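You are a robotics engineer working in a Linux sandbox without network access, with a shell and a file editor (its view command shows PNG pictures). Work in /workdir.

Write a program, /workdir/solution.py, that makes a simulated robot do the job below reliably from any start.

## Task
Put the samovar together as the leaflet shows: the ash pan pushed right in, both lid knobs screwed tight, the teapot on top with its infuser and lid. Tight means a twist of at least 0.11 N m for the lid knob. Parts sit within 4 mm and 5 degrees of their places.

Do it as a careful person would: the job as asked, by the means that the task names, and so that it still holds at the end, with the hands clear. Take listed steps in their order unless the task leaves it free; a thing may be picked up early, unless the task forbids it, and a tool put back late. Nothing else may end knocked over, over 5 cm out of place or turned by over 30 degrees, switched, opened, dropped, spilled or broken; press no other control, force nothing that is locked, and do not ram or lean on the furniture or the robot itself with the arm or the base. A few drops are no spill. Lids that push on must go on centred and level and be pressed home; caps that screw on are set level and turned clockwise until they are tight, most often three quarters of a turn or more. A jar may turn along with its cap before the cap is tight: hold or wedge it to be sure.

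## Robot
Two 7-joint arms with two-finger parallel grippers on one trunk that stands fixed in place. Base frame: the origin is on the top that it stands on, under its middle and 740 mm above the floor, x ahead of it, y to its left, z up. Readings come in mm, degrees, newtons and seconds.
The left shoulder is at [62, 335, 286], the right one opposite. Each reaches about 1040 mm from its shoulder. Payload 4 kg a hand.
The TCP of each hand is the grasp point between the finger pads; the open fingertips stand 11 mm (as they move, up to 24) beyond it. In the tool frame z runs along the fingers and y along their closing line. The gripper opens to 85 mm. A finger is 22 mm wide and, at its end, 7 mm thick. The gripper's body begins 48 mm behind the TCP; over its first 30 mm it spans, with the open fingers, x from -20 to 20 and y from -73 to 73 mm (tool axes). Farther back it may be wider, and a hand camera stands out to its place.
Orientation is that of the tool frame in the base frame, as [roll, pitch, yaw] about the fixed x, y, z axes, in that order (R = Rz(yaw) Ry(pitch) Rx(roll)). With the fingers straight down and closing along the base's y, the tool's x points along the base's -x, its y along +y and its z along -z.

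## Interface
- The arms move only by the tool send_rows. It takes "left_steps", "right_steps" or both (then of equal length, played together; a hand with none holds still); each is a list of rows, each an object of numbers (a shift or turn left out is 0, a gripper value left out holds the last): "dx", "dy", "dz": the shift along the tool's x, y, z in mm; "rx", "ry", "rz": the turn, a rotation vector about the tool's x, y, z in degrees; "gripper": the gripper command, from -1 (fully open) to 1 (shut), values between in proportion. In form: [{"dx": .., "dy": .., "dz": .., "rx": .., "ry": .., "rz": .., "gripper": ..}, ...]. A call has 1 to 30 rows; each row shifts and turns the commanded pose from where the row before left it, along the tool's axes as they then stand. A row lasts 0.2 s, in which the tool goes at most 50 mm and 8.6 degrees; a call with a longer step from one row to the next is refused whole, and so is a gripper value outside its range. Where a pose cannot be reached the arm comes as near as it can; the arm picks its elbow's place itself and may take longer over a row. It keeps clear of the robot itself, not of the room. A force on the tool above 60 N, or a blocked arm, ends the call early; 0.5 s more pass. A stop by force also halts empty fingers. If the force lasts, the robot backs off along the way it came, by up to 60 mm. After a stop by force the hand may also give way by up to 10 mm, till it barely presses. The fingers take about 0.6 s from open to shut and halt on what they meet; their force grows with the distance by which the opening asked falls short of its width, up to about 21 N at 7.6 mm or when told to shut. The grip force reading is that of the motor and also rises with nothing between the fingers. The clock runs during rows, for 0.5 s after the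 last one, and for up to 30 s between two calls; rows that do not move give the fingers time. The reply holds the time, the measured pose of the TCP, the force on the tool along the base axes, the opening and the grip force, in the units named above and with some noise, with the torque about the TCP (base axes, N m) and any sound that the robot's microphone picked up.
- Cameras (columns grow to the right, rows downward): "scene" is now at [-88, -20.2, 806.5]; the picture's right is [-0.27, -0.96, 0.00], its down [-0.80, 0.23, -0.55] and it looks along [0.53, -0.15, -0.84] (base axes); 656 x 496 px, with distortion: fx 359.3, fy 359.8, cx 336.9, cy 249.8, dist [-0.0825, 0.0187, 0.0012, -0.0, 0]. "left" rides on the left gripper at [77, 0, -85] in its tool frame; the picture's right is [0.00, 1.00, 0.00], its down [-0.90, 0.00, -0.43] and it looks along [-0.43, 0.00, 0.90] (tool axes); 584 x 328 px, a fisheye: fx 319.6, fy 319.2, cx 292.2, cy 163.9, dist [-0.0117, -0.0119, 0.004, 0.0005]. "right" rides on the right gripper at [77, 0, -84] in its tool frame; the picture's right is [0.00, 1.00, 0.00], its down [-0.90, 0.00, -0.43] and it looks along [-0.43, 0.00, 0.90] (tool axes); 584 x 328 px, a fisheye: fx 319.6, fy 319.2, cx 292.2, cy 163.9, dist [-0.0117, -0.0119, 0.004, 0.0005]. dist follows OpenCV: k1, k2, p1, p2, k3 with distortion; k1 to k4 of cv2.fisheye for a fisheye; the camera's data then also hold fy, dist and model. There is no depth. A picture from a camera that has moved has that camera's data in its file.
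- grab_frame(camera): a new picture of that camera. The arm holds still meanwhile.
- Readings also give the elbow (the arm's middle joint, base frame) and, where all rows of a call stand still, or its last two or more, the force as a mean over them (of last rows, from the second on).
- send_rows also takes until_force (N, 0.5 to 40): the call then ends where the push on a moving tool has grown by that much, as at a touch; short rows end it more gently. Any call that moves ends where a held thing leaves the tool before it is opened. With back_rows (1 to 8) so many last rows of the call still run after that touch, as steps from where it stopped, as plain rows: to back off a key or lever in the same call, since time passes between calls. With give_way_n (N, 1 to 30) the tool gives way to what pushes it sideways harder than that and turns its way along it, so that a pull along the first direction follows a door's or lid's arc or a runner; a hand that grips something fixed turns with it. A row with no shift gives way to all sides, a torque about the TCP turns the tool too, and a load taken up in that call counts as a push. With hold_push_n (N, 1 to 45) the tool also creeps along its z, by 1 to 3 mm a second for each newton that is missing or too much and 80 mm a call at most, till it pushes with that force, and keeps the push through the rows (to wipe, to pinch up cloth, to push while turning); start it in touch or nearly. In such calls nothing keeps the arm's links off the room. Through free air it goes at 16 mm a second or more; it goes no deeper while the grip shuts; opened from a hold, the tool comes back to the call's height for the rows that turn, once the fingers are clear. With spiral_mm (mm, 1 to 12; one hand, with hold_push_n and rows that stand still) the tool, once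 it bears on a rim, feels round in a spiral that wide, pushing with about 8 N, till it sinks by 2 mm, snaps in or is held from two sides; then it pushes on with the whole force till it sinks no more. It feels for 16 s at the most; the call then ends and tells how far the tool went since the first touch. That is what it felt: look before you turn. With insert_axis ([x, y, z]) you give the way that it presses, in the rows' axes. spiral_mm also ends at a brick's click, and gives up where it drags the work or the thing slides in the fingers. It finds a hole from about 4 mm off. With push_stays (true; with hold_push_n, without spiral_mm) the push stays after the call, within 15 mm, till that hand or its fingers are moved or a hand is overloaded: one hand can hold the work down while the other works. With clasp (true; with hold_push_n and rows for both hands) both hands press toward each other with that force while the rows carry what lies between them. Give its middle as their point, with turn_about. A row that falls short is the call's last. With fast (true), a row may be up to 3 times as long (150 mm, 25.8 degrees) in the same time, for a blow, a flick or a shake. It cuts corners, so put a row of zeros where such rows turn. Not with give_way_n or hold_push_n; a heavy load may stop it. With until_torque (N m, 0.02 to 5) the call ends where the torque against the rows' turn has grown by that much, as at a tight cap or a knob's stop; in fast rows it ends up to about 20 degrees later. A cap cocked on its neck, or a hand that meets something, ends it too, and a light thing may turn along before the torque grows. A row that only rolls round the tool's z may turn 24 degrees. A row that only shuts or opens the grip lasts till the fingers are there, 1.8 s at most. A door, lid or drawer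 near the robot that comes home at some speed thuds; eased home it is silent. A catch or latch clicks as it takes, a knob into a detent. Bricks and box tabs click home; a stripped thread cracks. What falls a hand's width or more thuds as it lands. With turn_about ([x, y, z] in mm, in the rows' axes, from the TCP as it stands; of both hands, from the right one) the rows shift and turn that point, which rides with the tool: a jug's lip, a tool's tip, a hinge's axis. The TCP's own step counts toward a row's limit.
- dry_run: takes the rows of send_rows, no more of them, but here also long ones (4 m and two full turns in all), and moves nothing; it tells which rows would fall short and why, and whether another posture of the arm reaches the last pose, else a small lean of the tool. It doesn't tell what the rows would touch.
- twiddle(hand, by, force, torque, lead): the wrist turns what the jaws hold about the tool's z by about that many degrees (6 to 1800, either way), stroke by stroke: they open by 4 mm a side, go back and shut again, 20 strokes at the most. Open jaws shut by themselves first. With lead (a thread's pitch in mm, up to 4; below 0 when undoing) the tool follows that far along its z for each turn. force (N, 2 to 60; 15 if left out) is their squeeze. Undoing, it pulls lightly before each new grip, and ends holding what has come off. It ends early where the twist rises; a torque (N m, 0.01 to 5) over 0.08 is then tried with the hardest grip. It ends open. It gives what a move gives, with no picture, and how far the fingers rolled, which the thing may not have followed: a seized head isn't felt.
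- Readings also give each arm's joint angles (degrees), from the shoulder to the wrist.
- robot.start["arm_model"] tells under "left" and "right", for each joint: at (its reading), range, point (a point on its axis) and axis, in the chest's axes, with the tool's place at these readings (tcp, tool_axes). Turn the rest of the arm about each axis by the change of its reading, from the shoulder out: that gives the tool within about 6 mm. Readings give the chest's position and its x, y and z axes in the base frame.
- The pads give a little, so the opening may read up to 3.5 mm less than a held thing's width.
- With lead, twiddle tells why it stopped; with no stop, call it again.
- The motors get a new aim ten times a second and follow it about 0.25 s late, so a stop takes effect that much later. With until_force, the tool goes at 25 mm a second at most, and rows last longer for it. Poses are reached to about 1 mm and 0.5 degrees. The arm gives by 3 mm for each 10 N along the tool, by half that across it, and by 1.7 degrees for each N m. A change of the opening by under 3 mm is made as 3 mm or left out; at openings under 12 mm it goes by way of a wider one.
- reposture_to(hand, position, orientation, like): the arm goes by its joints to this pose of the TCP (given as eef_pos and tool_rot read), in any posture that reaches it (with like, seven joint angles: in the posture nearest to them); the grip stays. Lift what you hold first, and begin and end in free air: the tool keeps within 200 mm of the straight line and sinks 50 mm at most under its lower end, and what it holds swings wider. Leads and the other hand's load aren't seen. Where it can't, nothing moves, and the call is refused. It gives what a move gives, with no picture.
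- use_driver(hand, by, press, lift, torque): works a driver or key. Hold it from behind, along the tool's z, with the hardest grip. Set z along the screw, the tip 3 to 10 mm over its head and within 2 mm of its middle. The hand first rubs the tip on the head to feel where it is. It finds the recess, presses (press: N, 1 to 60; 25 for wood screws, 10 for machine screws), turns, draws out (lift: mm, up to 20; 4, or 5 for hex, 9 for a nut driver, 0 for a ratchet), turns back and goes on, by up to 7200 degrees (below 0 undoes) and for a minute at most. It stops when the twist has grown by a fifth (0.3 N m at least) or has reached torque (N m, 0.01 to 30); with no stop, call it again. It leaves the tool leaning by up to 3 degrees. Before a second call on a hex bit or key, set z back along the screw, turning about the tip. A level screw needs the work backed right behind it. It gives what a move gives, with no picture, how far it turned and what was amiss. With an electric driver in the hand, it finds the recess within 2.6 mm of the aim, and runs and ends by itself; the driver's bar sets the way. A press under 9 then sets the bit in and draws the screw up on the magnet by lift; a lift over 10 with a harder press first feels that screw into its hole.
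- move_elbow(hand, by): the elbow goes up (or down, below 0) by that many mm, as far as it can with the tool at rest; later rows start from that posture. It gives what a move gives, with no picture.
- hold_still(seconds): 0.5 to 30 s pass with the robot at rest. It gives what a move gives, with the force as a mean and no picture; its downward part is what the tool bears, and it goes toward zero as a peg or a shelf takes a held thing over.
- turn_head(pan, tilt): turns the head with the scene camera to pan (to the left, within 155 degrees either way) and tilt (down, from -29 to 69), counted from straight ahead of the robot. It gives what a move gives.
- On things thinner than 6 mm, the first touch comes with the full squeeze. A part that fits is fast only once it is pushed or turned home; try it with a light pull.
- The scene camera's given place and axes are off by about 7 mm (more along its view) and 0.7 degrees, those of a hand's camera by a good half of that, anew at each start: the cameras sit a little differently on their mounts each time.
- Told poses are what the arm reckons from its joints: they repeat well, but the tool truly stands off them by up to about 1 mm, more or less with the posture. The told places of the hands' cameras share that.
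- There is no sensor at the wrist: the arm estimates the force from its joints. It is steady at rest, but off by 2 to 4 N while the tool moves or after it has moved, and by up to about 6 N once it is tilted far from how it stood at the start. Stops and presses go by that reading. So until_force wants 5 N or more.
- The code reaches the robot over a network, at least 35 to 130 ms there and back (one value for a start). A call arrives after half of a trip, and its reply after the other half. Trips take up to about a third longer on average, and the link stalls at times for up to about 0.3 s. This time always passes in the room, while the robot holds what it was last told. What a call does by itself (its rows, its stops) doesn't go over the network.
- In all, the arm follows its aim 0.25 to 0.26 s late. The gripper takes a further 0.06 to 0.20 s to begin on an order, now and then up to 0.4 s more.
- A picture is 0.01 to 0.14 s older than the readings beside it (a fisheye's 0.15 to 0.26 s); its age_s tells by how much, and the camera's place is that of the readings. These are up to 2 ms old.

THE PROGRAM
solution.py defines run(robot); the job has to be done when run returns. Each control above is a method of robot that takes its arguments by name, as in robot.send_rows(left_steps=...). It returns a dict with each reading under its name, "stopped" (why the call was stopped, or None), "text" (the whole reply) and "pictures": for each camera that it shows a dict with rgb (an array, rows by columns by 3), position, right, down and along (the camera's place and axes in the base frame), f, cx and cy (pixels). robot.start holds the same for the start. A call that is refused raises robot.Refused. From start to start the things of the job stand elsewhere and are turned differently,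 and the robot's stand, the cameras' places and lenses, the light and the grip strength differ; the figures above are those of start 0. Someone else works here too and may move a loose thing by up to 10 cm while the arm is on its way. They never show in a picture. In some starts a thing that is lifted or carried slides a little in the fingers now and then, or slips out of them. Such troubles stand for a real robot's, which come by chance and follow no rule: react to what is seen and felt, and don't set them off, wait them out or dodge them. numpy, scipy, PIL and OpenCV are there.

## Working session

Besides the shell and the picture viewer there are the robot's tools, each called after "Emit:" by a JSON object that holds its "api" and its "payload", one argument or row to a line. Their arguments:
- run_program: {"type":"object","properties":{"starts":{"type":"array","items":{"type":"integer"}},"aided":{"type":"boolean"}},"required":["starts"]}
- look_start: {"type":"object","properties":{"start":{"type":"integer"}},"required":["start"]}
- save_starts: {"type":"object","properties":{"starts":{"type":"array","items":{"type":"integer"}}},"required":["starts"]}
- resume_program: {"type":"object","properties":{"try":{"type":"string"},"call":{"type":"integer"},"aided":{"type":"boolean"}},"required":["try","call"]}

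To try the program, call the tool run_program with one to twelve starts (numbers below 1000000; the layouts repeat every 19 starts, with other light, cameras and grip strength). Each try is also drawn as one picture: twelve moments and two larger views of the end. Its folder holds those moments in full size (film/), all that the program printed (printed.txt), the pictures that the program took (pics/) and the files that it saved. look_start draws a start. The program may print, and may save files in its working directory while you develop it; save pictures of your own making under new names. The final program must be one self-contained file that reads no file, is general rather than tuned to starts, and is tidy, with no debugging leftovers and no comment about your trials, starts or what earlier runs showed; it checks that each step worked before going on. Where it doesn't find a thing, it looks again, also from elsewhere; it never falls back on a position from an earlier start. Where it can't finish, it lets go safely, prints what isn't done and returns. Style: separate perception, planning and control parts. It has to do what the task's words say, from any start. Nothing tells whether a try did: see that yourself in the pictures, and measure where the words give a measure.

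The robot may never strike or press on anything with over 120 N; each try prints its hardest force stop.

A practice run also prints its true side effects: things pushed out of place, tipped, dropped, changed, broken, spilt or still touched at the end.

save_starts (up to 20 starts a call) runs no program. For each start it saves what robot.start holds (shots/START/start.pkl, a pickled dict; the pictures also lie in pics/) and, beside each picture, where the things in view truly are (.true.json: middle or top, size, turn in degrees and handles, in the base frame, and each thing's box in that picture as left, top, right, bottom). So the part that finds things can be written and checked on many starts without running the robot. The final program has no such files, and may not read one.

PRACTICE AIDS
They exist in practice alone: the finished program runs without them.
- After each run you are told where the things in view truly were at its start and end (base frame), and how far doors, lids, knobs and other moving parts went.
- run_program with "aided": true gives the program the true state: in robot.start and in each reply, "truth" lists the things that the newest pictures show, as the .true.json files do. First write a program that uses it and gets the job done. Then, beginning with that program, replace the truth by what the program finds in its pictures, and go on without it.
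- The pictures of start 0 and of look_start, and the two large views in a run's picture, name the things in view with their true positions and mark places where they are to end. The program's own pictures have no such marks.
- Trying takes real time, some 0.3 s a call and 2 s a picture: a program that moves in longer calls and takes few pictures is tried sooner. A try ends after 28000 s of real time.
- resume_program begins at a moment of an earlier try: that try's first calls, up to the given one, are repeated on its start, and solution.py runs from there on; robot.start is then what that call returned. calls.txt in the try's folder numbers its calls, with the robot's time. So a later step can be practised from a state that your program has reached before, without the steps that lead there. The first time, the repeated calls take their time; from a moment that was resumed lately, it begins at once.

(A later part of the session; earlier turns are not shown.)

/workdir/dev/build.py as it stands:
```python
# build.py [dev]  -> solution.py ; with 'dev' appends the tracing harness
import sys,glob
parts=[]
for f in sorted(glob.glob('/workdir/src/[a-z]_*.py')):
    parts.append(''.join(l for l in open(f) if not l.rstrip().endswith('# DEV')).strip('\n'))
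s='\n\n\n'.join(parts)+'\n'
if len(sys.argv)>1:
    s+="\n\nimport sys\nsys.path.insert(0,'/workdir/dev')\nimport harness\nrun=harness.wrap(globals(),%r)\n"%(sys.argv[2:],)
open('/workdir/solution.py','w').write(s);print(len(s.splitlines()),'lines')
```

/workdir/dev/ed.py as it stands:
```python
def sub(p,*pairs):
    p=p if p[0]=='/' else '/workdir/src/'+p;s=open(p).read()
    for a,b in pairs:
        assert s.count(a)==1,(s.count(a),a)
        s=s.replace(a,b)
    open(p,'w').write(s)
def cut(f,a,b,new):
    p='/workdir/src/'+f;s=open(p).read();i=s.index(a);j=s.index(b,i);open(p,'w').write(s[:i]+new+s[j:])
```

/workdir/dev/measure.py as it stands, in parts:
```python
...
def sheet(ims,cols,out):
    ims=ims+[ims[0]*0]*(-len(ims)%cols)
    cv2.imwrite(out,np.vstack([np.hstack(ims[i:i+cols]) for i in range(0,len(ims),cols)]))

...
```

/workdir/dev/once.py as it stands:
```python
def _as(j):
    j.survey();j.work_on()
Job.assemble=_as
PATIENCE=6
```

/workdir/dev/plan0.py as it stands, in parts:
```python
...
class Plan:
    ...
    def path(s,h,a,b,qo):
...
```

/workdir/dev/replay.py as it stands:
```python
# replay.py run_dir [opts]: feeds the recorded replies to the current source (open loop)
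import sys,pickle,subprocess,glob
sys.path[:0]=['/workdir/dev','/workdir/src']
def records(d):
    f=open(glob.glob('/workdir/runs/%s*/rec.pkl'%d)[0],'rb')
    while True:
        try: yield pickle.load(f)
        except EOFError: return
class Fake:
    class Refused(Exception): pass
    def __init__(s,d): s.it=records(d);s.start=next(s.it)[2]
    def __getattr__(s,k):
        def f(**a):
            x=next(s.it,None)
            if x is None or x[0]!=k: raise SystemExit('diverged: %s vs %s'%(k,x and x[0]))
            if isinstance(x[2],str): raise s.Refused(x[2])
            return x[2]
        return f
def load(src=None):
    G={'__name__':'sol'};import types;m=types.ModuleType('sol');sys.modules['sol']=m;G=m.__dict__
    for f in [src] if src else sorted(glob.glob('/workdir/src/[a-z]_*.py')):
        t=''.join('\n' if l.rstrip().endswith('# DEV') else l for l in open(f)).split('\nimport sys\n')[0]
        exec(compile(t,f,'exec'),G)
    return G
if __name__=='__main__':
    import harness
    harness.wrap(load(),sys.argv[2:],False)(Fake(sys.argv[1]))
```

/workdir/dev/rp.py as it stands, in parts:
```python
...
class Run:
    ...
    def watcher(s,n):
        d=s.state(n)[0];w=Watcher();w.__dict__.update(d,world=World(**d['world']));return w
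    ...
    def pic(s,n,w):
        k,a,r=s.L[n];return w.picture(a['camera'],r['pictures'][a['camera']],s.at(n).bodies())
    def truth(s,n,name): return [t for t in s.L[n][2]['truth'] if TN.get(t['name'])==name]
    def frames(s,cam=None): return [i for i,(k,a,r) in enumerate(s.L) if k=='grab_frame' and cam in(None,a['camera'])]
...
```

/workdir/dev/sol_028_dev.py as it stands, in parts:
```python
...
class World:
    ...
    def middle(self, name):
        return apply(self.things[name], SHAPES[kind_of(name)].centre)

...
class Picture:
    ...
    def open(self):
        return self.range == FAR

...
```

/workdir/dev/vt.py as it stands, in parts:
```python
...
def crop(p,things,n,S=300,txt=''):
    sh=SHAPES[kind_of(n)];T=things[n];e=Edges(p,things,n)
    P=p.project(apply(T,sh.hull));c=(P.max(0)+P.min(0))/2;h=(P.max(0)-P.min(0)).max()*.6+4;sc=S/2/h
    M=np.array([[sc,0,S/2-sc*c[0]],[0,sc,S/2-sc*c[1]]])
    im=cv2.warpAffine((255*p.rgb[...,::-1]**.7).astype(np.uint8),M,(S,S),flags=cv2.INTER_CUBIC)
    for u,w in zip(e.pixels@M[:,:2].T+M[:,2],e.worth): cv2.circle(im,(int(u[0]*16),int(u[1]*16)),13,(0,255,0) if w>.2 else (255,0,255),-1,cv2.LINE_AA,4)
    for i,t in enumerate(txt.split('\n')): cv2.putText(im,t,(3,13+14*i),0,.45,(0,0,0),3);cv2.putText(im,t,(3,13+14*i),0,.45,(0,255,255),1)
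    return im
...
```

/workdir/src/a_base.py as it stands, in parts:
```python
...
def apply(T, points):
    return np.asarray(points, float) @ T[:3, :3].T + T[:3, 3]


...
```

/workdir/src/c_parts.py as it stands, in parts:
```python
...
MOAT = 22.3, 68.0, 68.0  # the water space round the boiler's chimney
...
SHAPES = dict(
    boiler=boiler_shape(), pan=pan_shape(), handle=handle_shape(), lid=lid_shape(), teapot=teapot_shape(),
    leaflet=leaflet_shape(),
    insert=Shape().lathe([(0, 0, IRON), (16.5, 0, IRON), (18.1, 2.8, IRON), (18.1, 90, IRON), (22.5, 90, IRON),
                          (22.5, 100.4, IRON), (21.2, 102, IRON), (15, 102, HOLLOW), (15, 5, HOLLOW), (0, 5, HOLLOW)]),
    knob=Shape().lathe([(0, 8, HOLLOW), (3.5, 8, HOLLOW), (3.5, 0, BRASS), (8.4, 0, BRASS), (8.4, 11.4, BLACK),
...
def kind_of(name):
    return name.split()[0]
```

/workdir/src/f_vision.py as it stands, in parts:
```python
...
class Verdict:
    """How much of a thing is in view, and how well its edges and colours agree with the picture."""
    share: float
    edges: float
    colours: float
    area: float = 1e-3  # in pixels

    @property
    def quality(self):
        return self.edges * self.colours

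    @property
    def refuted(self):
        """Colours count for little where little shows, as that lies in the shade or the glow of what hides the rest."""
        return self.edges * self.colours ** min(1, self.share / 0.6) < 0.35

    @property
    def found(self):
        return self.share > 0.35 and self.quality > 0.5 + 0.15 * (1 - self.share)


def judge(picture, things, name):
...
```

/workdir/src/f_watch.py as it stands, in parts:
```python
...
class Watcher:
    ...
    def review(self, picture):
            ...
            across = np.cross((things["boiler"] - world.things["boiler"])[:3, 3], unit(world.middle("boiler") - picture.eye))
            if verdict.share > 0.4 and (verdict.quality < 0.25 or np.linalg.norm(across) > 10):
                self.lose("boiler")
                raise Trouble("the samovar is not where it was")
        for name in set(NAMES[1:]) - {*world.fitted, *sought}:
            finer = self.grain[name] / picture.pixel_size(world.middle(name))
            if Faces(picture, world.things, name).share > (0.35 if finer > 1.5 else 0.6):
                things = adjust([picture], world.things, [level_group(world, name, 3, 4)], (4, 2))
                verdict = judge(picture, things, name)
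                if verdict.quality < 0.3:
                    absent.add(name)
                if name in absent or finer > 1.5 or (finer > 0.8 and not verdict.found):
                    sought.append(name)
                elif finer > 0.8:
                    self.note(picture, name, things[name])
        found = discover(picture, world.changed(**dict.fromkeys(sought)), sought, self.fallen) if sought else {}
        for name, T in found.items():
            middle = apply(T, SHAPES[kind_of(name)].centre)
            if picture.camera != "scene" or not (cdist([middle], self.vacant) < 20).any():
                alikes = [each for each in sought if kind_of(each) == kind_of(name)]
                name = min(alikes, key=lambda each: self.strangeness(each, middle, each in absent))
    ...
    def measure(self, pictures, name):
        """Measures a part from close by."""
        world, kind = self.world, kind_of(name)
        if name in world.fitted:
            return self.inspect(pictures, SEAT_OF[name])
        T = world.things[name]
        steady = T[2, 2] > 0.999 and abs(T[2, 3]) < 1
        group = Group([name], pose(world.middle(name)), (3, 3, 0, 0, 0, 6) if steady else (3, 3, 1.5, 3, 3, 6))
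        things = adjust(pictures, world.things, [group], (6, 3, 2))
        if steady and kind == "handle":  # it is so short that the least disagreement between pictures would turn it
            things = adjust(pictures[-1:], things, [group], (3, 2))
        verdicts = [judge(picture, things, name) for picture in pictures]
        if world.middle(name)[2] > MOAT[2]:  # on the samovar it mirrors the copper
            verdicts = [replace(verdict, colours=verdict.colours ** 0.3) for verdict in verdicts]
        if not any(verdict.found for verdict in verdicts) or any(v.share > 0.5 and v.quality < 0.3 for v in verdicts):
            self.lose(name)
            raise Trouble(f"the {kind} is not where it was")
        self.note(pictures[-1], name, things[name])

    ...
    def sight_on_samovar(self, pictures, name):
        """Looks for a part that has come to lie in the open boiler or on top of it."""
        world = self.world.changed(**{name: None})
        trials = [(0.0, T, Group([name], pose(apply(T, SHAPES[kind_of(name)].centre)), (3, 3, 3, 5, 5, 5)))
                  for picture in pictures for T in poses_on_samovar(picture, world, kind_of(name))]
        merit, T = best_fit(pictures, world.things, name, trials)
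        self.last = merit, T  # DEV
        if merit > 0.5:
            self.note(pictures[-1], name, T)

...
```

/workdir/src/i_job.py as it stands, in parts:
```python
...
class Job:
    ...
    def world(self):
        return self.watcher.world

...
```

```bash
cd /workdir; W=170 dev/l 032 20 36; W=250 dev/l 032 64 67; cat > /tmp/t.py <<'E'
from rp import *
R=Run('032')
w=R.watcher(31);w.world.fitted.discard('ring')
fr=R.frames();print(fr)
ims=[]
for e in (31,117):
    ns=[n for n in fr if n<=e][-2:]
    ps=[R.pic(n,w) for n in ns]
    w.sight_on_samovar(ps,'ring');m,T=w.last;print(ns,m,apply(T,SHAPES['ring'].centre))
    for p in ps: print(judge(p,{**w.world.things,'ring':T},'ring'));ims.append(crop(p,{**w.world.things,'ring':T},'ring'))
sheet(ims,4)
E
dev/py /tmp/t.py
```

```text
[22] LOOK AT [150 535 12]
[25] LOOK AT [355.64 110.05 207.8]
[31] Trouble: the ring is nowhere on the table
[31] LOOK AT [353.81 108.48 194.09]
[35] Trouble: the ring is not at its seat
[36] LOOK AT [395 220 12]
[66] Trouble: reposture_to was refused: it found no way there; nothing moved
[67] LOOK AT [10 -270 12]
[1, 3, 5, 7, 9, 13, 15, 19, 22, 25, 29, 31, 33, 35, 36, 41, 43, 45, 47, 50, 53, 59, 67, 69, 73, 75, 79, 87, 95, 99, 105, 107, 110, 113, 115, 117, 119, 121, 122, 126, 128, 133]
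[29, 31] 0.39656637826783664 [343.77 154.98 191.36]
Verdict(share=0.9896449704142012, edges=np.float64(0.647166642855384), colours=np.float32(0.7028542), area=np.float64(4386.684252613236))
Verdict(share=1.0, edges=np.float64(0.6405423800028978), colours=np.float32(0.5290388), area=np.float64(4266.860490028537))
[115, 117] 0.3869670668892691 [343.61 154.69 194.22]
Verdict(share=1.0, edges=np.float64(0.6409123628844814), colours=np.float32(0.5884418), area=np.float64(4823.017630483847))
Verdict(share=1.0, edges=np.float64(0.7146046838586212), colours=np.float32(0.55526596), area=np.float64(3912.4904741173195))
```

```bash
cd /workdir; cat > /tmp/t.py <<'E'
from rp import *
import os
for d in sorted(glob.glob('/workdir/runs/030_*'))+glob.glob('/workdir/runs/028_start184*')+glob.glob('/workdir/runs/027_start182*'):
    L=re.findall(r'\[(\d+) t.*Trouble: the (.*) is nowhere on the table',open(d+'/trace.txt').read())
    if not L or not os.path.exists(d+'/rec.pkl'): continue
    R=Run(os.path.basename(d))
    for e,name in L[:2]:
        e=int(e);w=R.watcher(e);w.world.fitted.discard(name)
        ns=[n for n in R.frames() if n<=e][-2:]
        ps=[R.pic(n,w) for n in ns]
        try: w.sight_on_samovar(ps,name)
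        except Exception as x: print(d,x);continue
        m,T=w.last
        if T is None: print(d[-3:],name,'none');continue
        V=[judge(p,{**w.world.things,name:T},name) for p in ps]
        print(d[-3:],name,ns,'%.2f'%m,apply(T,SHAPES[kind_of(name)].centre),['%.2f/%.2f/%.2f'%(v.share,v.edges,v.colours) for v in V],[t['centre'] for t in R.truth(ns[-1],kind_of(name))])
E
dev/py /tmp/t.py
```

```text
209 potlid [775, 777] 0.16 [ 453.51 -236.86  174.1 ] ['1.00/0.24/0.76', '0.47/0.58/0.18'] []
209 potlid [822, 824] 0.13 [ 454.58 -237.98  172.76] ['0.99/0.22/0.74', '0.46/0.46/0.09'] []
210 ring [314, 316] 0.21 [ 540.4  -202.67  197.07] ['1.00/0.33/0.88', '1.00/0.26/0.48'] [[1347.0, -160.0, 29.0]]
210 ring [358, 360] 0.19 [ 540.84 -200.92  197.9 ] ['1.00/0.31/0.87', '1.00/0.25/0.47'] [[1347.0, -160.0, 29.0]]
213 ring [344, 346] 0.14 [375.24 187.15 194.09] ['1.00/0.15/0.73', '1.00/0.23/0.80'] [[1266.0, -923.0, -724.0]]
213 ring [392, 394] 0.14 [387.44 203.13 198.5 ] ['0.98/0.27/0.65', '1.00/0.12/0.84'] [[1266.0, -923.0, -724.0]]
214 potlid [529, 531] 0.09 [423.32 -93.93 176.55] ['0.90/0.06/0.53', '0.91/0.46/0.34'] [[455.0, 172.0, 16.0]]
216 insert [125, 127] 0.33 [369.63  18.7   97.46] ['0.57/0.53/1.00', '0.67/0.18/0.85'] [[451.0, -944.0, -719.0]]
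216 insert [217, 219] 0.33 [307.7   96.84 123.02] ['0.89/0.34/0.99', '0.88/0.33/0.96'] [[451.0, -944.0, -719.0]]
184 insert [330, 334] 0.77 [474.39  46.94 214.82] ['0.11/0.79/0.98', '0.00/0.00/0.00'] []
184 insert [365, 367] 0.00 [511.93 -13.66 214.  ] ['0.00/0.00/0.00', '0.00/0.00/0.00'] []
182 handle [199, 202] 0.47 [368.47  62.22 170.23] ['0.00/0.00/0.00', '0.99/0.79/0.60'] []
182 handle [347, 349] 0.58 [403.72  -2.88 187.13] ['0.84/0.65/0.90', '0.00/0.00/0.00'] []
```

```bash
cd /workdir; cat > /tmp/e.py <<'E'
from ed import *
sub('f_watch.py',("""        if merit > 0.5:
""","""        if merit > 0.3 and np.mean([judge(picture, {**world.things, name: T}, name).tinged.quality for picture in pictures]) > 0.47:
"""),("""        if world.middle(name)[2] > MOAT[2]:  # on the samovar it mirrors the copper
            verdicts = [replace(verdict, colours=verdict.colours ** 0.3) for verdict in verdicts]
""","""        if world.middle(name)[2] > MOAT[2]:
            verdicts = [verdict.tinged for verdict in verdicts]
"""),("""                verdict = judge(picture, things, name)
                if verdict.quality < 0.3:
""","""                verdict = judge(picture, things, name)
                if world.middle(name)[2] > MOAT[2]:
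                    verdict = verdict.tinged
                if verdict.quality < 0.3:
"""))
sub('f_vision.py',("""    @property
    def refuted(self):
""","""    @property
    def tinged(self):
        \"\"\"The verdict on a part that lies on the samovar, and so mirrors its copper.\"\"\"
        return replace(self, colours=self.colours ** 0.3)

    @property
    def refuted(self):
"""))
E
dev/py /tmp/e.py;python3 dev/build.py dev "restore('/workdir/runs/030_start217/state288.pkl')" /workdir/dev/once.py "SEATS[7:]=[]"
```

```text
2828 lines
```

Emit:
{"api": "resume_program", "payload": {
  "try": "030_start217",
  "call": 288,
  "aided": true
}}

```text
start 217: the program ran to its end; ended at 871 s after 81 calls; force stops 0; side effects: none; picture: runs/033_start217/film.png
truly, at the start (base frame, mm): samovar boiler middle [324.0, 82.0, 90.0], turned 41.0 degrees; ash pan middle [505.0, 77.0, 14.0], turned -45.0 degrees; tap handle middle [333.0, -284.0, 24.0], turned 103.0 degrees; charcoal insert middle [343.0, -86.0, 51.0], turned 74.0 degrees; boiler lid middle [126.0, -138.0, 16.0], turned -105.0 degrees; teapot ring middle [470.0, 252.0, 16.0], turned -10.0 degrees; enamel teapot middle [626.0, 421.0, 36.0], turned 3.0 degrees; tea infuser middle [561.0, 171.0, 26.0], turned -3.0 degrees; teapot lid middle [800.0, 300.0, 16.0], turned 62.0 degrees; lid knob middle [361.0, -237.0, 11.0], turned 159.0 degrees; lid knob middle [485.0, -167.0, 11.0], turned -70.0 degrees; small parts block middle [362.0, -171.0, 15.0], turned 44.0 degrees; samovar leaflet middle [341.0, 512.0, 133.0], turned 47.0 degrees
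truly, at the end (base frame, mm): samovar boiler middle [324.0, 82.0, 90.0], turned 41.0 degrees; ash pan middle [503.0, 75.0, 14.0], turned -46.0 degrees; tap handle middle [333.0, -284.0, 24.0], turned 103.0 degrees; charcoal insert middle [356.0, 110.0, 141.0], turned 86.0 degrees; boiler lid middle [357.0, 110.0, 170.0], turned -139.0 degrees; teapot ring middle [355.0, 110.0, 200.0], turned -26.0 degrees; enamel teapot middle [626.0, 421.0, 36.0], turned 3.0 degrees; tea infuser middle [561.0, 171.0, 26.0], turned -3.0 degrees; teapot lid middle [800.0, 300.0, 16.0], turned 62.0 degrees; lid knob middle [315.0, 74.0, 192.0], turned -87.0 degrees; lid knob middle [399.0, 146.0, 192.0], turned -63.0 degrees; samovar leaflet middle [341.0, 512.0, 133.0], turned 47.0 degrees
9 the ring has gone
81 The samovar is assembled.
81 END real 380 s
```

```bash
cd /workdir; python3 dev/build.py dev; df -h /workdir | tail -1; du -sh runs
```

```text
2828 lines
/dev/vda        252G   11G   72G  13% /
8.0G	runs
```

Emit:
{"api": "run_program", "payload": {
  "starts": [219,220,221,222,223,224,225,226,227,228,229,230],
  "aided": true
}}

```text
start 219: the program ran to its end; ended at 970 s after 458 calls; force stops 0; side effects: none; picture: runs/034_start219/film.png
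truly, at the start (base frame, mm): samovar boiler middle [388.0, 167.0, 90.0], turned 55.0 degrees; ash pan middle [636.0, 157.0, 14.0], turned 23.0 degrees; tap handle middle [536.0, 97.0, 24.0], turned -161.0 degrees; charcoal insert middle [255.0, 53.0, 51.0], turned -17.0 degrees; boiler lid middle [115.0, -106.0, 16.0], turned -152.0 degrees; teapot ring middle [537.0, 321.0, 16.0], turned -83.0 degrees; enamel teapot middle [635.0, 601.0, 36.0], turned 62.0 degrees; tea infuser middle [642.0, 443.0, 26.0], turned 79.0 degrees; teapot lid middle [792.0, 409.0, 16.0], turned -57.0 degrees; lid knob middle [426.0, -138.0, 11.0], turned -76.0 degrees; lid knob middle [476.0, -75.0, 11.0], turned -92.0 degrees; samovar leaflet middle [366.0, 616.0, 133.0], turned 58.0 degrees; small parts block middle [388.0, -103.0, 15.0], turned 49.0 degrees
truly, at the end (base frame, mm): samovar boiler middle [387.0, 173.0, 90.0], turned 70.0 degrees; ash pan middle [459.0, 192.0, 30.0], turned 70.0 degrees; tap handle middle [360.0, 101.0, 90.0], turned -110.0 degrees; boiler lid middle [400.0, 213.0, 170.0], turned -110.0 degrees; teapot ring middle [401.0, 213.0, 200.0], turned -100.0 degrees; enamel teapot middle [401.0, 213.0, 246.0], turned 70.0 degrees; tea infuser middle [402.0, 212.0, 268.0], turned 59.0 degrees; teapot lid middle [402.0, 213.0, 303.0], turned -77.0 degrees; lid knob middle [381.0, 162.0, 192.0], turned 47.0 degrees; lid knob middle [419.0, 265.0, 192.0], turned 135.0 degrees; samovar leaflet middle [366.0, 616.0, 133.0], turned 58.0 degrees
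60 the pan is not where it was
293 the knob is not where it was
458 The samovar is assembled.
458 END real 2554 s

start 220: the program ran to its end; ended at 836 s after 428 calls; force stops 0; side effects: none; picture: runs/034_start220/film.png
truly, at the start (base frame, mm): samovar boiler middle [421.0, 38.0, 90.0], turned 139.0 degrees; ash pan middle [504.0, 187.0, 14.0], turned 28.0 degrees; tap handle middle [335.0, -107.0, 24.0], turned 172.0 degrees; charcoal insert middle [172.0, 135.0, 51.0], turned 79.0 degrees; boiler lid middle [106.0, -140.0, 16.0], turned 112.0 degrees; teapot ring middle [258.0, 170.0, 16.0], turned -177.0 degrees; enamel teapot middle [598.0, 431.0, 36.0], turned 139.0 degrees; tea infuser middle [647.0, 277.0, 26.0], turned 170.0 degrees; teapot lid middle [816.0, 236.0, 16.0], turned -3.0 degrees; lid knob middle [347.0, -255.0, 27.0], turned -54.0 degrees; lid knob middle [475.0, -145.0, 11.0], turned -115.0 degrees; small parts block middle [356.0, -215.0, 15.0], turned 57.0 degrees; samovar leaflet middle [274.0, 537.0, 133.0], turned 26.0 degrees
truly, at the end (base frame, mm): samovar boiler middle [415.0, 29.0, 90.0], turned 138.0 degrees; ash pan middle [424.0, 102.0, 29.0], turned 138.0 degrees; tap handle middle [472.0, -24.0, 90.0], turned 136.0 degrees; boiler lid middle [383.0, 56.0, 170.0], turned 137.0 degrees; teapot ring middle [384.0, 58.0, 200.0], turned 169.0 degrees; enamel teapot middle [384.0, 58.0, 246.0], turned 137.0 degrees; tea infuser middle [384.0, 58.0, 268.0], turned 128.0 degrees; teapot lid middle [383.0, 58.0, 303.0], turned -30.0 degrees; lid knob middle [343.0, 94.0, 192.0], turned -102.0 degrees; lid knob middle [423.0, 19.0, 192.0], turned -25.0 degrees; samovar leaflet middle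 [274.0, 537.0, 133.0], turned 26.0 degrees
428 The samovar is assembled.
428 END real 2247 s

start 221: the program ran to its end; ended at 978 s after 471 calls; force stops 0; side effects: none; picture: runs/034_start221/film.png
truly, at the start (base frame, mm): samovar boiler middle [363.0, 177.0, 90.0], turned -47.0 degrees; ash pan middle [572.0, 60.0, 14.0], turned 76.0 degrees; tap handle middle [236.0, 10.0, 24.0], turned -7.0 degrees; charcoal insert middle [345.0, 22.0, 51.0], turned 145.0 degrees; boiler lid middle [72.0, -139.0, 16.0], turned -125.0 degrees; teapot ring middle [153.0, 192.0, 16.0], turned -20.0 degrees; enamel teapot middle [511.0, 316.0, 36.0], turned -49.0 degrees; tea infuser middle [564.0, 203.0, 26.0], turned -136.0 degrees; teapot lid middle [707.0, 425.0, 16.0], turned 155.0 degrees; lid knob middle [364.0, -248.0, 11.0], turned -74.0 degrees; lid knob middle [398.0, -144.0, 11.0], turned -40.0 degrees; samovar leaflet middle [360.0, 495.0, 133.0], turned 44.0 degrees; small parts block middle [298.0, -198.0, 15.0], turned 43.0 degrees
truly, at the end (base frame, mm): samovar boiler middle [395.0, 218.0, 90.0], turned -61.0 degrees; ash pan middle [362.0, 151.0, 29.0], turned -61.0 degrees; tap handle middle [359.0, 285.0, 90.0], turned -62.0 degrees; boiler lid middle [415.0, 182.0, 170.0], turned -62.0 degrees; teapot ring middle [416.0, 180.0, 200.0], turned -51.0 degrees; enamel teapot middle [416.0, 180.0, 246.0], turned -62.0 degrees; tea infuser middle [415.0, 179.0, 268.0], turned -153.0 degrees; teapot lid middle [415.0, 180.0, 303.0], turned 123.0 degrees; lid knob middle [441.0, 133.0, 192.0], turned 124.0 degrees; lid knob middle [389.0, 230.0, 192.0], turned -49.0 degrees; samovar leaflet middle [360.0, 495.0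, 133.0], turned 44.0 degrees
471 The samovar is assembled.
471 END real 2471 s

start 222: the program ran to its end; ended at 915 s after 439 calls; force stops 0; side effects: none; picture: runs/034_start222/film.png
truly, at the start (base frame, mm): samovar boiler middle [479.0, 126.0, 90.0], turned 4.0 degrees; ash pan middle [443.0, 273.0, 14.0], turned -62.0 degrees; tap handle middle [552.0, 253.0, 24.0], turned 89.0 degrees; charcoal insert middle [718.0, 200.0, 51.0], turned -165.0 degrees; boiler lid middle [895.0, 109.0, 16.0], turned -143.0 degrees; teapot ring middle [285.0, 291.0, 16.0], turned 91.0 degrees; enamel teapot middle [273.0, 58.0, 36.0], turned 75.0 degrees; tea infuser middle [269.0, 197.0, 26.0], turned -96.0 degrees; teapot lid middle [156.0, 253.0, 16.0], turned 0.0 degrees; lid knob middle [681.0, 435.0, 11.0], turned 124.0 degrees; lid knob middle [620.0, 393.0, 11.0], turned 110.0 degrees; samovar leaflet middle [325.0, -191.0, 133.0], turned -172.0 degrees; small parts block middle [718.0, 341.0, 15.0], turned -175.0 degrees
truly, at the end (base frame, mm): samovar boiler middle [478.0, 129.0, 90.0], turned 19.0 degrees; ash pan middle [538.0, 85.0, 30.0], turned 18.0 degrees; tap handle middle [405.0, 105.0, 90.0], turned -162.0 degrees; boiler lid middle [518.0, 143.0, 170.0], turned -160.0 degrees; teapot ring middle [519.0, 144.0, 200.0], turned 170.0 degrees; enamel teapot middle [518.0, 143.0, 246.0], turned 19.0 degrees; tea infuser middle [518.0, 143.0, 268.0], turned 13.0 degrees; teapot lid middle [518.0, 142.0, 303.0], turned 114.0 degrees; lid knob middle [466.0, 125.0, 192.0], turned -18.0 degrees; samovar leaflet middle [325.0, -191.0, 133.0], turned -172.0 degrees
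439 The samovar is assembled.
439 END real 2394 s

start 223: the program ran to its end; ended at 1340 s after 654 calls; force stops 0; side effects: none; picture: runs/034_start223/film.png
truly, at the start (base frame, mm): samovar boiler middle [304.0, 195.0, 90.0], turned 48.0 degrees; ash pan middle [497.0, 165.0, 14.0], turned 166.0 degrees; tap handle middle [304.0, -190.0, 24.0], turned -176.0 degrees; charcoal insert middle [163.0, 289.0, 51.0], turned 26.0 degrees; boiler lid middle [164.0, -38.0, 16.0], turned -48.0 degrees; teapot ring middle [778.0, 384.0, 16.0], turned -97.0 degrees; enamel teapot middle [455.0, 390.0, 36.0], turned 56.0 degrees; tea infuser middle [557.0, 331.0, 26.0], turned 159.0 degrees; teapot lid middle [657.0, 325.0, 16.0], turned 142.0 degrees; lid knob middle [362.0, -120.0, 11.0], turned 63.0 degrees; lid knob middle [390.0, 14.0, 11.0], turned 21.0 degrees; small parts block middle [317.0, -69.0, 15.0], turned 58.0 degrees; samovar leaflet middle [223.0, 586.0, 133.0], turned 48.0 degrees
truly, at the end (base frame, mm): samovar boiler middle [301.0, 198.0, 90.0], turned 49.0 degrees; ash pan middle [375.0, 190.0, 29.0], turned 48.0 degrees; tap handle middle [251.0, 140.0, 90.0], turned 49.0 degrees; boiler lid middle [329.0, 230.0, 170.0], turned -130.0 degrees; teapot ring middle [330.0, 231.0, 200.0], turned 132.0 degrees; enamel teapot middle [330.0, 230.0, 246.0], turned 49.0 degrees; tea infuser middle [329.0, 229.0, 268.0], turned 133.0 degrees; teapot lid middle [329.0, 229.0, 303.0], turned 116.0 degrees; lid knob middle [365.0, 272.0, 192.0], turned 3.0 degrees; lid knob middle [294.0, 188.0, 192.0], turned 54.0 degrees; samovar leaflet middle [223.0, 586.0, 133.0], turned 48.0 degrees
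68 the pan is not where it was
77 there is no way to bring the pan to its seat
279 the knob 1 does not find its seat
327 the knob 1 does not find its seat
398 the knob 1 does not find its seat
429 the lid lies otherwise than planned
654 The samovar is assembled.
654 END real 3440 s

start 224: the program ran to its end; ended at 555 s after 386 calls; force stops 0; side effects: none; picture: runs/034_start224/film.png
truly, at the start (base frame, mm): samovar boiler middle [239.0, 234.0, 90.0], turned -40.0 degrees; ash pan middle [517.0, 152.0, 14.0], turned -88.0 degrees; tap handle middle [437.0, -73.0, 24.0], turned 66.0 degrees; charcoal insert middle [356.0, 5.0, 51.0], turned 12.0 degrees; boiler lid middle [164.0, 11.0, 16.0], turned 44.0 degrees; teapot ring middle [475.0, 339.0, 16.0], turned -88.0 degrees; enamel teapot middle [643.0, 455.0, 36.0], turned -173.0 degrees; tea infuser middle [563.0, 273.0, 26.0], turned 159.0 degrees; teapot lid middle [756.0, 323.0, 16.0], turned -100.0 degrees; lid knob middle [349.0, -162.0, 11.0], turned 122.0 degrees; lid knob middle [472.0, -102.0, 11.0], turned 12.0 degrees; small parts block middle [311.0, -134.0, 15.0], turned 42.0 degrees; samovar leaflet middle [378.0, 578.0, 133.0], turned 42.0 degrees
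truly, at the end (base frame, mm): samovar boiler middle [222.0, 324.0, 90.0], turned -40.0 degrees; ash pan middle [216.0, 250.0, 29.0], turned -39.0 degrees; tap handle middle [400.0, 150.0, 24.0], turned 60.0 degrees; charcoal insert middle [356.0, 5.0, 51.0], turned 12.0 degrees; boiler lid middle [164.0, 11.0, 16.0], turned 44.0 degrees; teapot ring middle [475.0, 339.0, 16.0], turned -88.0 degrees; enamel teapot middle [643.0, 455.0, 36.0], turned -173.0 degrees; tea infuser middle [563.0, 273.0, 26.0], turned 159.0 degrees; teapot lid middle [756.0, 323.0, 16.0], turned -100.0 degrees; lid knob middle [349.0, -162.0, 11.0], turned 122.0 degrees; lid knob middle [472.0, -102.0, 11.0], turned 12.0 degrees; samovar leaflet middle [378.0, 578.0, 133.0], turned 42.0 degrees
61 the samovar is not where it was
61 the fingers did not get hold of the boiler's rim
117 there is no way to bring the handle to its seat
243 the handle is not where it was
248 there is no way to bring the handle to its seat
290 the handle is not where it was
295 there is no way to bring the handle to its seat
337 the handle is not where it was
342 there is no way to bring the handle to its seat
384 the handle is not where it was
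386 Not done: handle, insert, lid, knob 1, knob 2, ring,
386 END real 1313 s

start 225: the program ran to its end; ended at 957 s after 606 calls; force stops 0; side effects: none; picture: runs/034_start225/film.png
truly, at the start (base frame, mm): samovar boiler middle [272.0, 172.0, 90.0], turned 141.0 degrees; ash pan middle [450.0, 226.0, 14.0], turned -19.0 degrees; tap handle middle [474.0, 111.0, 24.0], turned -25.0 degrees; charcoal insert middle [448.0, -14.0, 51.0], turned -99.0 degrees; boiler lid middle [104.0, -140.0, 16.0], turned -66.0 degrees; teapot ring middle [648.0, 210.0, 16.0], turned 88.0 degrees; enamel teapot middle [502.0, 505.0, 36.0], turned -124.0 degrees; tea infuser middle [612.0, 326.0, 26.0], turned 108.0 degrees; teapot lid middle [749.0, 422.0, 16.0], turned -145.0 degrees; lid knob middle [252.0, -46.0, 11.0], turned -80.0 degrees; lid knob middle [345.0, 15.0, 11.0], turned 156.0 degrees; samovar leaflet middle [251.0, 638.0, 133.0], turned 59.0 degrees; small parts block middle [317.0, -81.0, 15.0], turned 50.0 degrees
truly, at the end (base frame, mm): samovar boiler middle [196.0, 167.0, 90.0], turned 133.0 degrees; tap handle middle [249.0, 110.0, 90.0], turned -45.0 degrees; charcoal insert middle [167.0, 199.0, 141.0], turned -56.0 degrees; boiler lid middle [167.0, 199.0, 170.0], turned -44.0 degrees; teapot ring middle [648.0, 210.0, 16.0], turned 88.0 degrees; enamel teapot middle [502.0, 505.0, 36.0], turned -124.0 degrees; tea infuser middle [612.0, 326.0, 26.0], turned 108.0 degrees; teapot lid middle [749.0, 422.0, 16.0], turned -145.0 degrees; lid knob middle [400.0, 201.0, 17.0], turned -89.0 degrees; lid knob middle [206.0, 161.0, 192.0], turned -134.0 degrees; samovar leaflet middle [251.0, 638.0, 133.0], turned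 59.0 degrees
52 the samovar is not where it was
52 the fingers did not get hold of the boiler's rim
284 there is no way to bring the knob 2 to its seat
606 Not done: knob 2, ring, teapot, infuser, potlid
606 END real 2358 s

start 226: the program ran to its end; ended at 915 s after 451 calls; force stops 0; side effects: none; picture: runs/034_start226/film.png
truly, at the start (base frame, mm): samovar boiler middle [359.0, 243.0, 90.0], turned 66.0 degrees; ash pan middle [583.0, 161.0, 14.0], turned 133.0 degrees; tap handle middle [221.0, -175.0, 24.0], turned 139.0 degrees; charcoal insert middle [147.0, 196.0, 51.0], turned 177.0 degrees; boiler lid middle [164.0, -68.0, 16.0], turned -48.0 degrees; teapot ring middle [462.0, 85.0, 16.0], turned 148.0 degrees; enamel teapot middle [610.0, 513.0, 36.0], turned 129.0 degrees; tea infuser middle [685.0, 307.0, 26.0], turned 42.0 degrees; teapot lid middle [778.0, 511.0, 16.0], turned -174.0 degrees; lid knob middle [300.0, -59.0, 11.0], turned 121.0 degrees; lid knob middle [423.0, -7.0, 11.0], turned 142.0 degrees; small parts block middle [335.0, -99.0, 15.0], turned 30.0 degrees; samovar leaflet middle [351.0, 615.0, 133.0], turned 45.0 degrees
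truly, at the end (base frame, mm): samovar boiler middle [361.0, 243.0, 90.0], turned 85.0 degrees; ash pan middle [426.0, 280.0, 30.0], turned 85.0 degrees; tap handle middle [355.0, 166.0, 90.0], turned -95.0 degrees; boiler lid middle [367.0, 285.0, 170.0], turned 85.0 degrees; teapot ring middle [366.0, 287.0, 200.0], turned 173.0 degrees; enamel teapot middle [365.0, 287.0, 246.0], turned 85.0 degrees; tea infuser middle [365.0, 287.0, 268.0], turned 37.0 degrees; teapot lid middle [365.0, 288.0, 303.0], turned 167.0 degrees; lid knob middle [362.0, 231.0, 192.0], turned 106.0 degrees; lid knob middle [371.0, 340.0, 192.0], turned 121.0 degrees; samovar leaflet middle [351.0, 615.0, 133.0], turned 45.0 degrees
363 (left hand): the held thing left the tool; the comma
451 The samovar is assembled.
451 END real 2377 s

start 227: the program ran to its end; ended at 1595 s after 790 calls; force stops 0; side effects: none; picture: runs/034_start227/film.png
truly, at the start (base frame, mm): samovar boiler middle [257.0, 139.0, 90.0], turned 13.0 degrees; ash pan middle [562.0, 116.0, 14.0], turned 115.0 degrees; tap handle middle [353.0, -29.0, 24.0], turned -120.0 degrees; charcoal insert middle [453.0, -158.0, 51.0], turned 151.0 degrees; boiler lid middle [121.0, -73.0, 16.0], turned 138.0 degrees; teapot ring middle [819.0, 297.0, 16.0], turned 99.0 degrees; enamel teapot middle [522.0, 410.0, 36.0], turned -149.0 degrees; tea infuser middle [603.0, 337.0, 26.0], turned 147.0 degrees; teapot lid middle [671.0, 167.0, 16.0], turned -134.0 degrees; lid knob middle [385.0, -246.0, 11.0], turned 33.0 degrees; lid knob middle [398.0, -112.0, 33.0], turned 37.0 degrees; small parts block middle [351.0, -147.0, 15.0], turned 37.0 degrees; samovar leaflet middle [293.0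, 543.0, 133.0], turned 44.0 degrees
truly, at the end (base frame, mm): samovar boiler middle [258.0, 137.0, 90.0], turned 32.0 degrees; ash pan middle [326.0, 107.0, 29.0], turned 32.0 degrees; tap handle middle [192.0, 96.0, 90.0], turned -149.0 degrees; boiler lid middle [294.0, 158.0, 170.0], turned 30.0 degrees; teapot ring middle [294.0, 158.0, 200.0], turned -58.0 degrees; enamel teapot middle [294.0, 158.0, 246.0], turned 31.0 degrees; tea infuser middle [293.0, 157.0, 268.0], turned 118.0 degrees; teapot lid middle [293.0, 156.0, 303.0], turned -147.0 degrees; lid knob middle [247.0, 130.0, 192.0], turned -143.0 degrees; lid knob middle [342.0, 186.0, 192.0], turned -37.0 degrees; samovar leaflet middle [293.0, 543.0, 133.0], turned 44.0 degrees
59 the pan lies otherwise than planned
96 in row 3 (right hand): the held thing left the tool;
102 there is no way to bring the pan to its seat
207 the lid lies otherwise than planned
242 the knob is not where it was
312 the knob 1 does not find its seat
317 (left hand): the held thing left the tool; the comma
352 the lid does not sit right
379 the knob 1 does not find its seat
456 the knob 1 does not find its seat
533 the knob 1 does not find its seat
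585 the lid does not sit right
790 The samovar is assembled.
790 END real 4351 s

start 228: the program ran to its end; ended at 1174 s after 564 calls; force stops 0; side effects: none; picture: runs/034_start228/film.png
truly, at the start (base frame, mm): samovar boiler middle [465.0, -203.0, 90.0], turned 177.0 degrees; ash pan middle [643.0, -314.0, 14.0], turned 13.0 degrees; tap handle middle [155.0, -325.0, 24.0], turned 70.0 degrees; charcoal insert middle [413.0, -45.0, 51.0], turned -145.0 degrees; boiler lid middle [154.0, -89.0, 16.0], turned 8.0 degrees; teapot ring middle [532.0, -55.0, 16.0], turned -26.0 degrees; enamel teapot middle [749.0, -129.0, 36.0], turned -53.0 degrees; tea infuser middle [775.0, -271.0, 26.0], turned -114.0 degrees; teapot lid middle [982.0, -129.0, 16.0], turned -6.0 degrees; lid knob middle [215.0, -377.0, 11.0], turned 14.0 degrees; lid knob middle [439.0, -422.0, 11.0], turned -11.0 degrees; small parts block middle [351.0, -371.0, 15.0], turned -12.0 degrees
truly, at the end (base frame, mm): samovar boiler middle [437.0, -164.0, 90.0], turned -127.0 degrees; ash pan middle [363.0, -161.0, 29.0], turned -127.0 degrees; tap handle middle [484.0, -102.0, 90.0], turned 53.0 degrees; boiler lid middle [412.0, -197.0, 170.0], turned 53.0 degrees; teapot ring middle [411.0, -196.0, 200.0], turned -37.0 degrees; enamel teapot middle [411.0, -196.0, 246.0], turned -127.0 degrees; tea infuser middle [411.0, -197.0, 268.0], turned -151.0 degrees; teapot lid middle [412.0, -196.0, 303.0], turned -88.0 degrees; lid knob middle [445.0, -153.0, 192.0], turned 16.0 degrees; lid knob middle [379.0, -241.0, 192.0], turned -162.0 degrees
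223 the knob is not where it was
564 The samovar is assembled.
564 END real 3062 s

start 229: the program ran to its end; ended at 914 s after 457 calls; force stops 0; side effects: none; picture: runs/034_start229/film.png
truly, at the start (base frame, mm): samovar boiler middle [505.0, -115.0, 90.0], turned -90.0 degrees; ash pan middle [588.0, -300.0, 14.0], turned 2.0 degrees; tap handle middle [357.0, -365.0, 24.0], turned -137.0 degrees; charcoal insert middle [89.0, -217.0, 51.0], turned 123.0 degrees; boiler lid middle [222.0, -46.0, 16.0], turned -29.0 degrees; teapot ring middle [644.0, 61.0, 16.0], turned 14.0 degrees; enamel teapot middle [840.0, -120.0, 36.0], turned -168.0 degrees; tea infuser middle [644.0, -115.0, 26.0], turned 94.0 degrees; teapot lid middle [784.0, -283.0, 16.0], turned 149.0 degrees; lid knob middle [182.0, -349.0, 11.0], turned -71.0 degrees; lid knob middle [257.0, -255.0, 11.0], turned -99.0 degrees
truly, at the end (base frame, mm): samovar boiler middle [518.0, -118.0, 90.0], turned -91.0 degrees; ash pan middle [457.0, -160.0, 29.0], turned -91.0 degrees; tap handle middle [519.0, -41.0, 90.0], turned -93.0 degrees; boiler lid middle [517.0, -159.0, 170.0], turned 89.0 degrees; teapot ring middle [517.0, -162.0, 200.0], turned -1.0 degrees; enamel teapot middle [518.0, -161.0, 246.0], turned -91.0 degrees; tea infuser middle [518.0, -161.0, 268.0], turned 94.0 degrees; teapot lid middle [518.0, -162.0, 303.0], turned 163.0 degrees; lid knob middle [518.0, -104.0, 192.0], turned -20.0 degrees; lid knob middle [517.0, -214.0, 192.0], turned -33.0 degrees
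268 there is no way to bring the knob 2 to its seat
290 the knob is not where it was
457 The samovar is assembled.
457 END real 2385 s

start 230: the program ran to its end; ended at 868 s after 441 calls; force stops 0; side effects: none; picture: runs/034_start230/film.png
truly, at the start (base frame, mm): samovar boiler middle [259.0, 102.0, 90.0], turned 33.0 degrees; ash pan middle [594.0, 43.0, 14.0], turned 97.0 degrees; tap handle middle [274.0, -309.0, 24.0], turned 130.0 degrees; charcoal insert middle [465.0, -7.0, 51.0], turned -38.0 degrees; boiler lid middle [108.0, -103.0, 16.0], turned 140.0 degrees; teapot ring middle [508.0, 295.0, 16.0], turned -137.0 degrees; enamel teapot middle [628.0, 424.0, 36.0], turned -148.0 degrees; tea infuser middle [664.0, 152.0, 26.0], turned -110.0 degrees; teapot lid middle [860.0, 164.0, 16.0], turned 142.0 degrees; lid knob middle [379.0, -256.0, 11.0], turned 162.0 degrees; lid knob middle [430.0, -156.0, 11.0], turned -173.0 degrees; samovar leaflet middle [379.0, 507.0, 133.0], turned 50.0 degrees; small parts block middle [321.0, -212.0, 15.0], turned 39.0 degrees
truly, at the end (base frame, mm): samovar boiler middle [244.0, 112.0, 90.0], turned 18.0 degrees; ash pan middle [303.0, 68.0, 29.0], turned 18.0 degrees; tap handle middle [170.0, 89.0, 90.0], turned -161.0 degrees; boiler lid middle [284.0, 126.0, 170.0], turned -163.0 degrees; teapot ring middle [286.0, 126.0, 200.0], turned -180.0 degrees; enamel teapot middle [285.0, 125.0, 246.0], turned 18.0 degrees; tea infuser middle [286.0, 126.0, 268.0], turned -137.0 degrees; teapot lid middle [287.0, 126.0, 303.0], turned 25.0 degrees; lid knob middle [336.0, 142.0, 192.0], turned -64.0 degrees; lid knob middle [231.0, 110.0, 192.0], turned -82.0 degrees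; samovar leaflet middle [379.0, 507.0, 133.0], turned 50.0 degrees
355 the teapot lies otherwise than planned
441 The samovar is assembled.
441 END real 2300 s
```

```bash
cd /workdir; W=170 dev/l 034_start223 205 470 | grep -v "LOOK AT\|review" | awk '!/in fingers knob/ || ++c%4==1' | head -70
```

```text
[205] inspect lid off [0.72 -0.06 0 0 0 0.09] 0.89/0.62/0.85 0.96/0.61/0.85 <lid [0.7 -0.8 0] yaw -34.2 tilt 0.0/0>
[206] TAKE knob 1 right table [125 125] lean 90 w 32.8 cost 120 [46 36 0 98 0 47 -25] [82 35 0 101 0 44 -22]
[213] measure knob 1 [390.8 13 10.9] 1.00/0.76/0.94 1.00/0.83/0.97 <knob 1 [0.8 -1 -0.1] tilt 89.0/90>
[221] in fingers knob 1 [0 0.28 -0.27 0 0 0] 0.84/0.96/0.95 op 33.3 <knob 1 [0.9 0.9 0.2] tilt 90.1/91>
[228] measure knob 1 [125 123.9 8.9] 1.00/0.78/0.96 1.00/0.75/0.94 <knob 1 [0 -1.1 -2.1] tilt 90.7/90>
[229] TAKE knob 1 right table [142 -115] lean 60 w 21.4 cost 86 [55 37 0 110 -45 46 -49] [26 60 -35 101 3 81 146]
[236] measure knob 1 [126.1 124 10.4] 1.00/0.81/0.95 1.00/0.73/0.96 <knob 1 [1.1 -1 -0.6] tilt 90.1/90>
[253] measure knob 1 [124.8 -124.9 16.4] 1.00/0.74/0.95 1.00/0.82/0.95 <knob 1 [-0.2 -0.9 -0.6] tilt 0.0/0>
[254] TAKE knob 1 left seat lean 0 w 21.4 cost 23 [82 33 0 100 0 47 68] [32 -1 1 118 0 63 70]
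[263] measure knob 1 [125.4 -125.1 16.4] 1.00/0.90/0.89 1.00/0.89/0.94 <knob 1 [0.4 -1.1 -0.6] tilt 0.0/0>
[278] in fingers knob 1 [0 0 -0.2 0 0 0] 0.88/0.75/0.78 op 21.6 <knob 1 [0.5 -0.9 -0.2] tilt 0.1/0>
[279] Trouble: the knob 1 does not find its seat
[286] sight samovar scene True 0.95/0.76/0.94 <boiler [0.8 0.3 -0] yaw -0.3 tilt 0.0/0>
[288] sight samovar right True 0.98/0.81/0.95 <boiler [-0.2 1.1 -0] yaw -0.3 tilt 0.0/0>
[300] measure knob 1 [124.6 -125.3 16.4] 1.00/0.85/0.94 1.00/0.78/0.89 <knob 1 [-0.4 -0.3 -0.6] tilt 0.0/0>
[304] inspect lid off [-0.01 -0.85 0 0 0 2.11] 0.93/0.81/0.83 0.96/0.77/0.88 <lid [1.2 -1.2 0] yaw -32.1 tilt 0.0/0>
[305] TAKE knob 1 left seat lean 0 w 21.4 cost 11 [82 33 0 100 0 47 -37] [32 0 1 118 0 63 -35]
[311] measure knob 1 [124.1 -125.4 16.4] 1.00/0.87/0.97 1.00/0.83/0.97 <knob 1 [-0.9 -0.4 -0.6] tilt 0.0/0>
[326] in fingers knob 1 [0 0.12 -0.54 0 0 -0] 0.89/0.75/0.78 op 22.1 <knob 1 [0.1 -0.2 -1] tilt 0.2/0>
[327] Trouble: the knob 1 does not find its seat
[332] sight samovar scene True 0.95/0.75/0.94 <boiler [0.7 0.3 -0] yaw -0.3 tilt 0.0/0>
[334] sight samovar right True 0.98/0.80/0.96 <boiler [0.3 1.4 -0] yaw -0.3 tilt 0.0/0>
[346] measure knob 1 [125.8 -125.1 16.4] 1.00/0.86/0.94 1.00/0.83/0.89 <knob 1 [-0.2 -1.1 -0.6] tilt 0.0/0>
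[350] inspect lid off [0.05 -0.39 0 0 0 4.45] 0.92/0.86/0.87 0.96/0.79/0.88 <lid [1 -0.9 0] yaw -29.7 tilt 0.0/0>
[351] TAKE lid left seat lean 0 w 55.3 cost 3 [21 0 1 114 0 66 -74] [21 2 1 118 0 60 -69]
[357] inspect lid off [0.16 -0.29 0 0 0 3.8] 0.96/0.74/0.90 0.89/0.73/0.88 <lid [1 -0.8 0] yaw -30.3 tilt 0.0/0>
[364] in fingers lid [0 0.31 -0.19 0 0 -0.2] 0.85/0.72/0.83 op 56.0 <lid [0.4 -0.4 -0.1] yaw -30.2 tilt 0.2/0>
[366] in fingers lid [0 0.29 0.07 0 0 0.02] 0.85/0.66/0.81 op 56.0 <lid [0.3 -0.6 -0.3] yaw -29.7 tilt 0.2/0>
[370] inserted lid short 0.1
[375] inspect lid off [0.54 -0.99 0 0 0 -0.31] 0.89/0.74/0.86 0.95/0.76/0.91 <lid [0.9 -0.7 0] yaw -29.7 tilt 0.0/0>
[376] TAKE knob 1 left seat lean 0 w 21.4 cost 11 [82 33 0 100 0 47 -67] [32 -1 1 118 0 63 -64]
[382] measure knob 1 [125 -124.8 16.4] 1.00/0.88/0.97 1.00/0.84/0.97 <knob 1 [-1 -0.8 -0.6] tilt 0.0/0>
[397] in fingers knob 1 [0 0.45 -0.11 0 0 -0] 0.90/0.72/0.80 op 22.1 <knob 1 [0.3 -0.9 -0.5] tilt 0.2/0>
[398] Trouble: the knob 1 does not find its seat
[403] sight samovar scene True 0.96/0.77/0.94 <boiler [0.8 0.4 -0] yaw -0.3 tilt 0.0/0>
[405] sight samovar right True 0.98/0.79/0.96 <boiler [1 0.8 -0] yaw -0.3 tilt 0.0/0>
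[417] measure knob 1 [124.8 -125.4 16.4] 1.00/0.90/0.94 1.00/0.90/0.90 <knob 1 [-0.2 -0.4 -0.6] tilt 0.0/0>
[421] inspect lid off [1.17 -1.07 0 0 0 14.4] 0.96/0.77/0.84 0.91/0.80/0.86 <lid [1.3 -0.4 0] yaw -15.3 tilt 0.0/0>
[422] TAKE lid left seat lean 0 w 55.3 cost 7 [21 0 1 114 0 66 97] [21 2 1 118 0 60 112]
[429] inspect lid off [0.79 -0.86 0 0 0 29.54] 0.96/0.87/0.96 0.89/0.85/0.93 <lid [0.8 -0.5 0] yaw -0.1 tilt 0.0/0>
[429] Trouble: the lid lies otherwise than planned
[434] inspect lid off [0.69 -0.94 0 0 0 28.93] 0.97/0.91/0.97 0.96/0.89/0.82 <lid [0.7 -0.7 0] yaw -0.2 tilt 0.0/0>
[435] TAKE lid left seat lean 0 w 55.3 cost 4 [21 0 1 114 0 66 67] [21 2 1 118 0 60 96]
[441] inspect lid off [0.67 -0.74 0 0 0 28.97] 0.96/0.88/0.89 0.89/0.87/0.89 <lid [0.6 -0.6 0] yaw -0.2 tilt 0.0/0>
[448] in fingers lid [0 -0.05 -0.46 0 0 0.03] 0.84/0.76/0.88 op 54.0 <lid [-0.2 -0.6 -0.5] yaw 0.1 tilt 0.1/0>
[450] in fingers lid [0 0.03 0.03 0 0 0.21] 0.84/0.77/0.85 op 54.0 <lid [0 -0.3 0.4] yaw 0.1 tilt 0.1/0>
[454] inserted lid short -0.1
[459] inspect lid off [0.78 -0.26 0 0 0 -0.22] 0.89/0.88/0.93 0.95/0.85/0.92 <lid [0.9 -0.7 0] yaw -0.1 tilt 0.0/0>
[460] TAKE knob 1 left seat lean 0 w 21.4 cost 11 [82 33 0 100 0 47 98] [32 -1 1 118 0 63 100]
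[466] measure knob 1 [125.1 -125.6 16.4] 1.00/0.77/0.91 1.00/0.88/0.97 <knob 1 [0.1 -0.6 -0.6] tilt 0.0/0>
```

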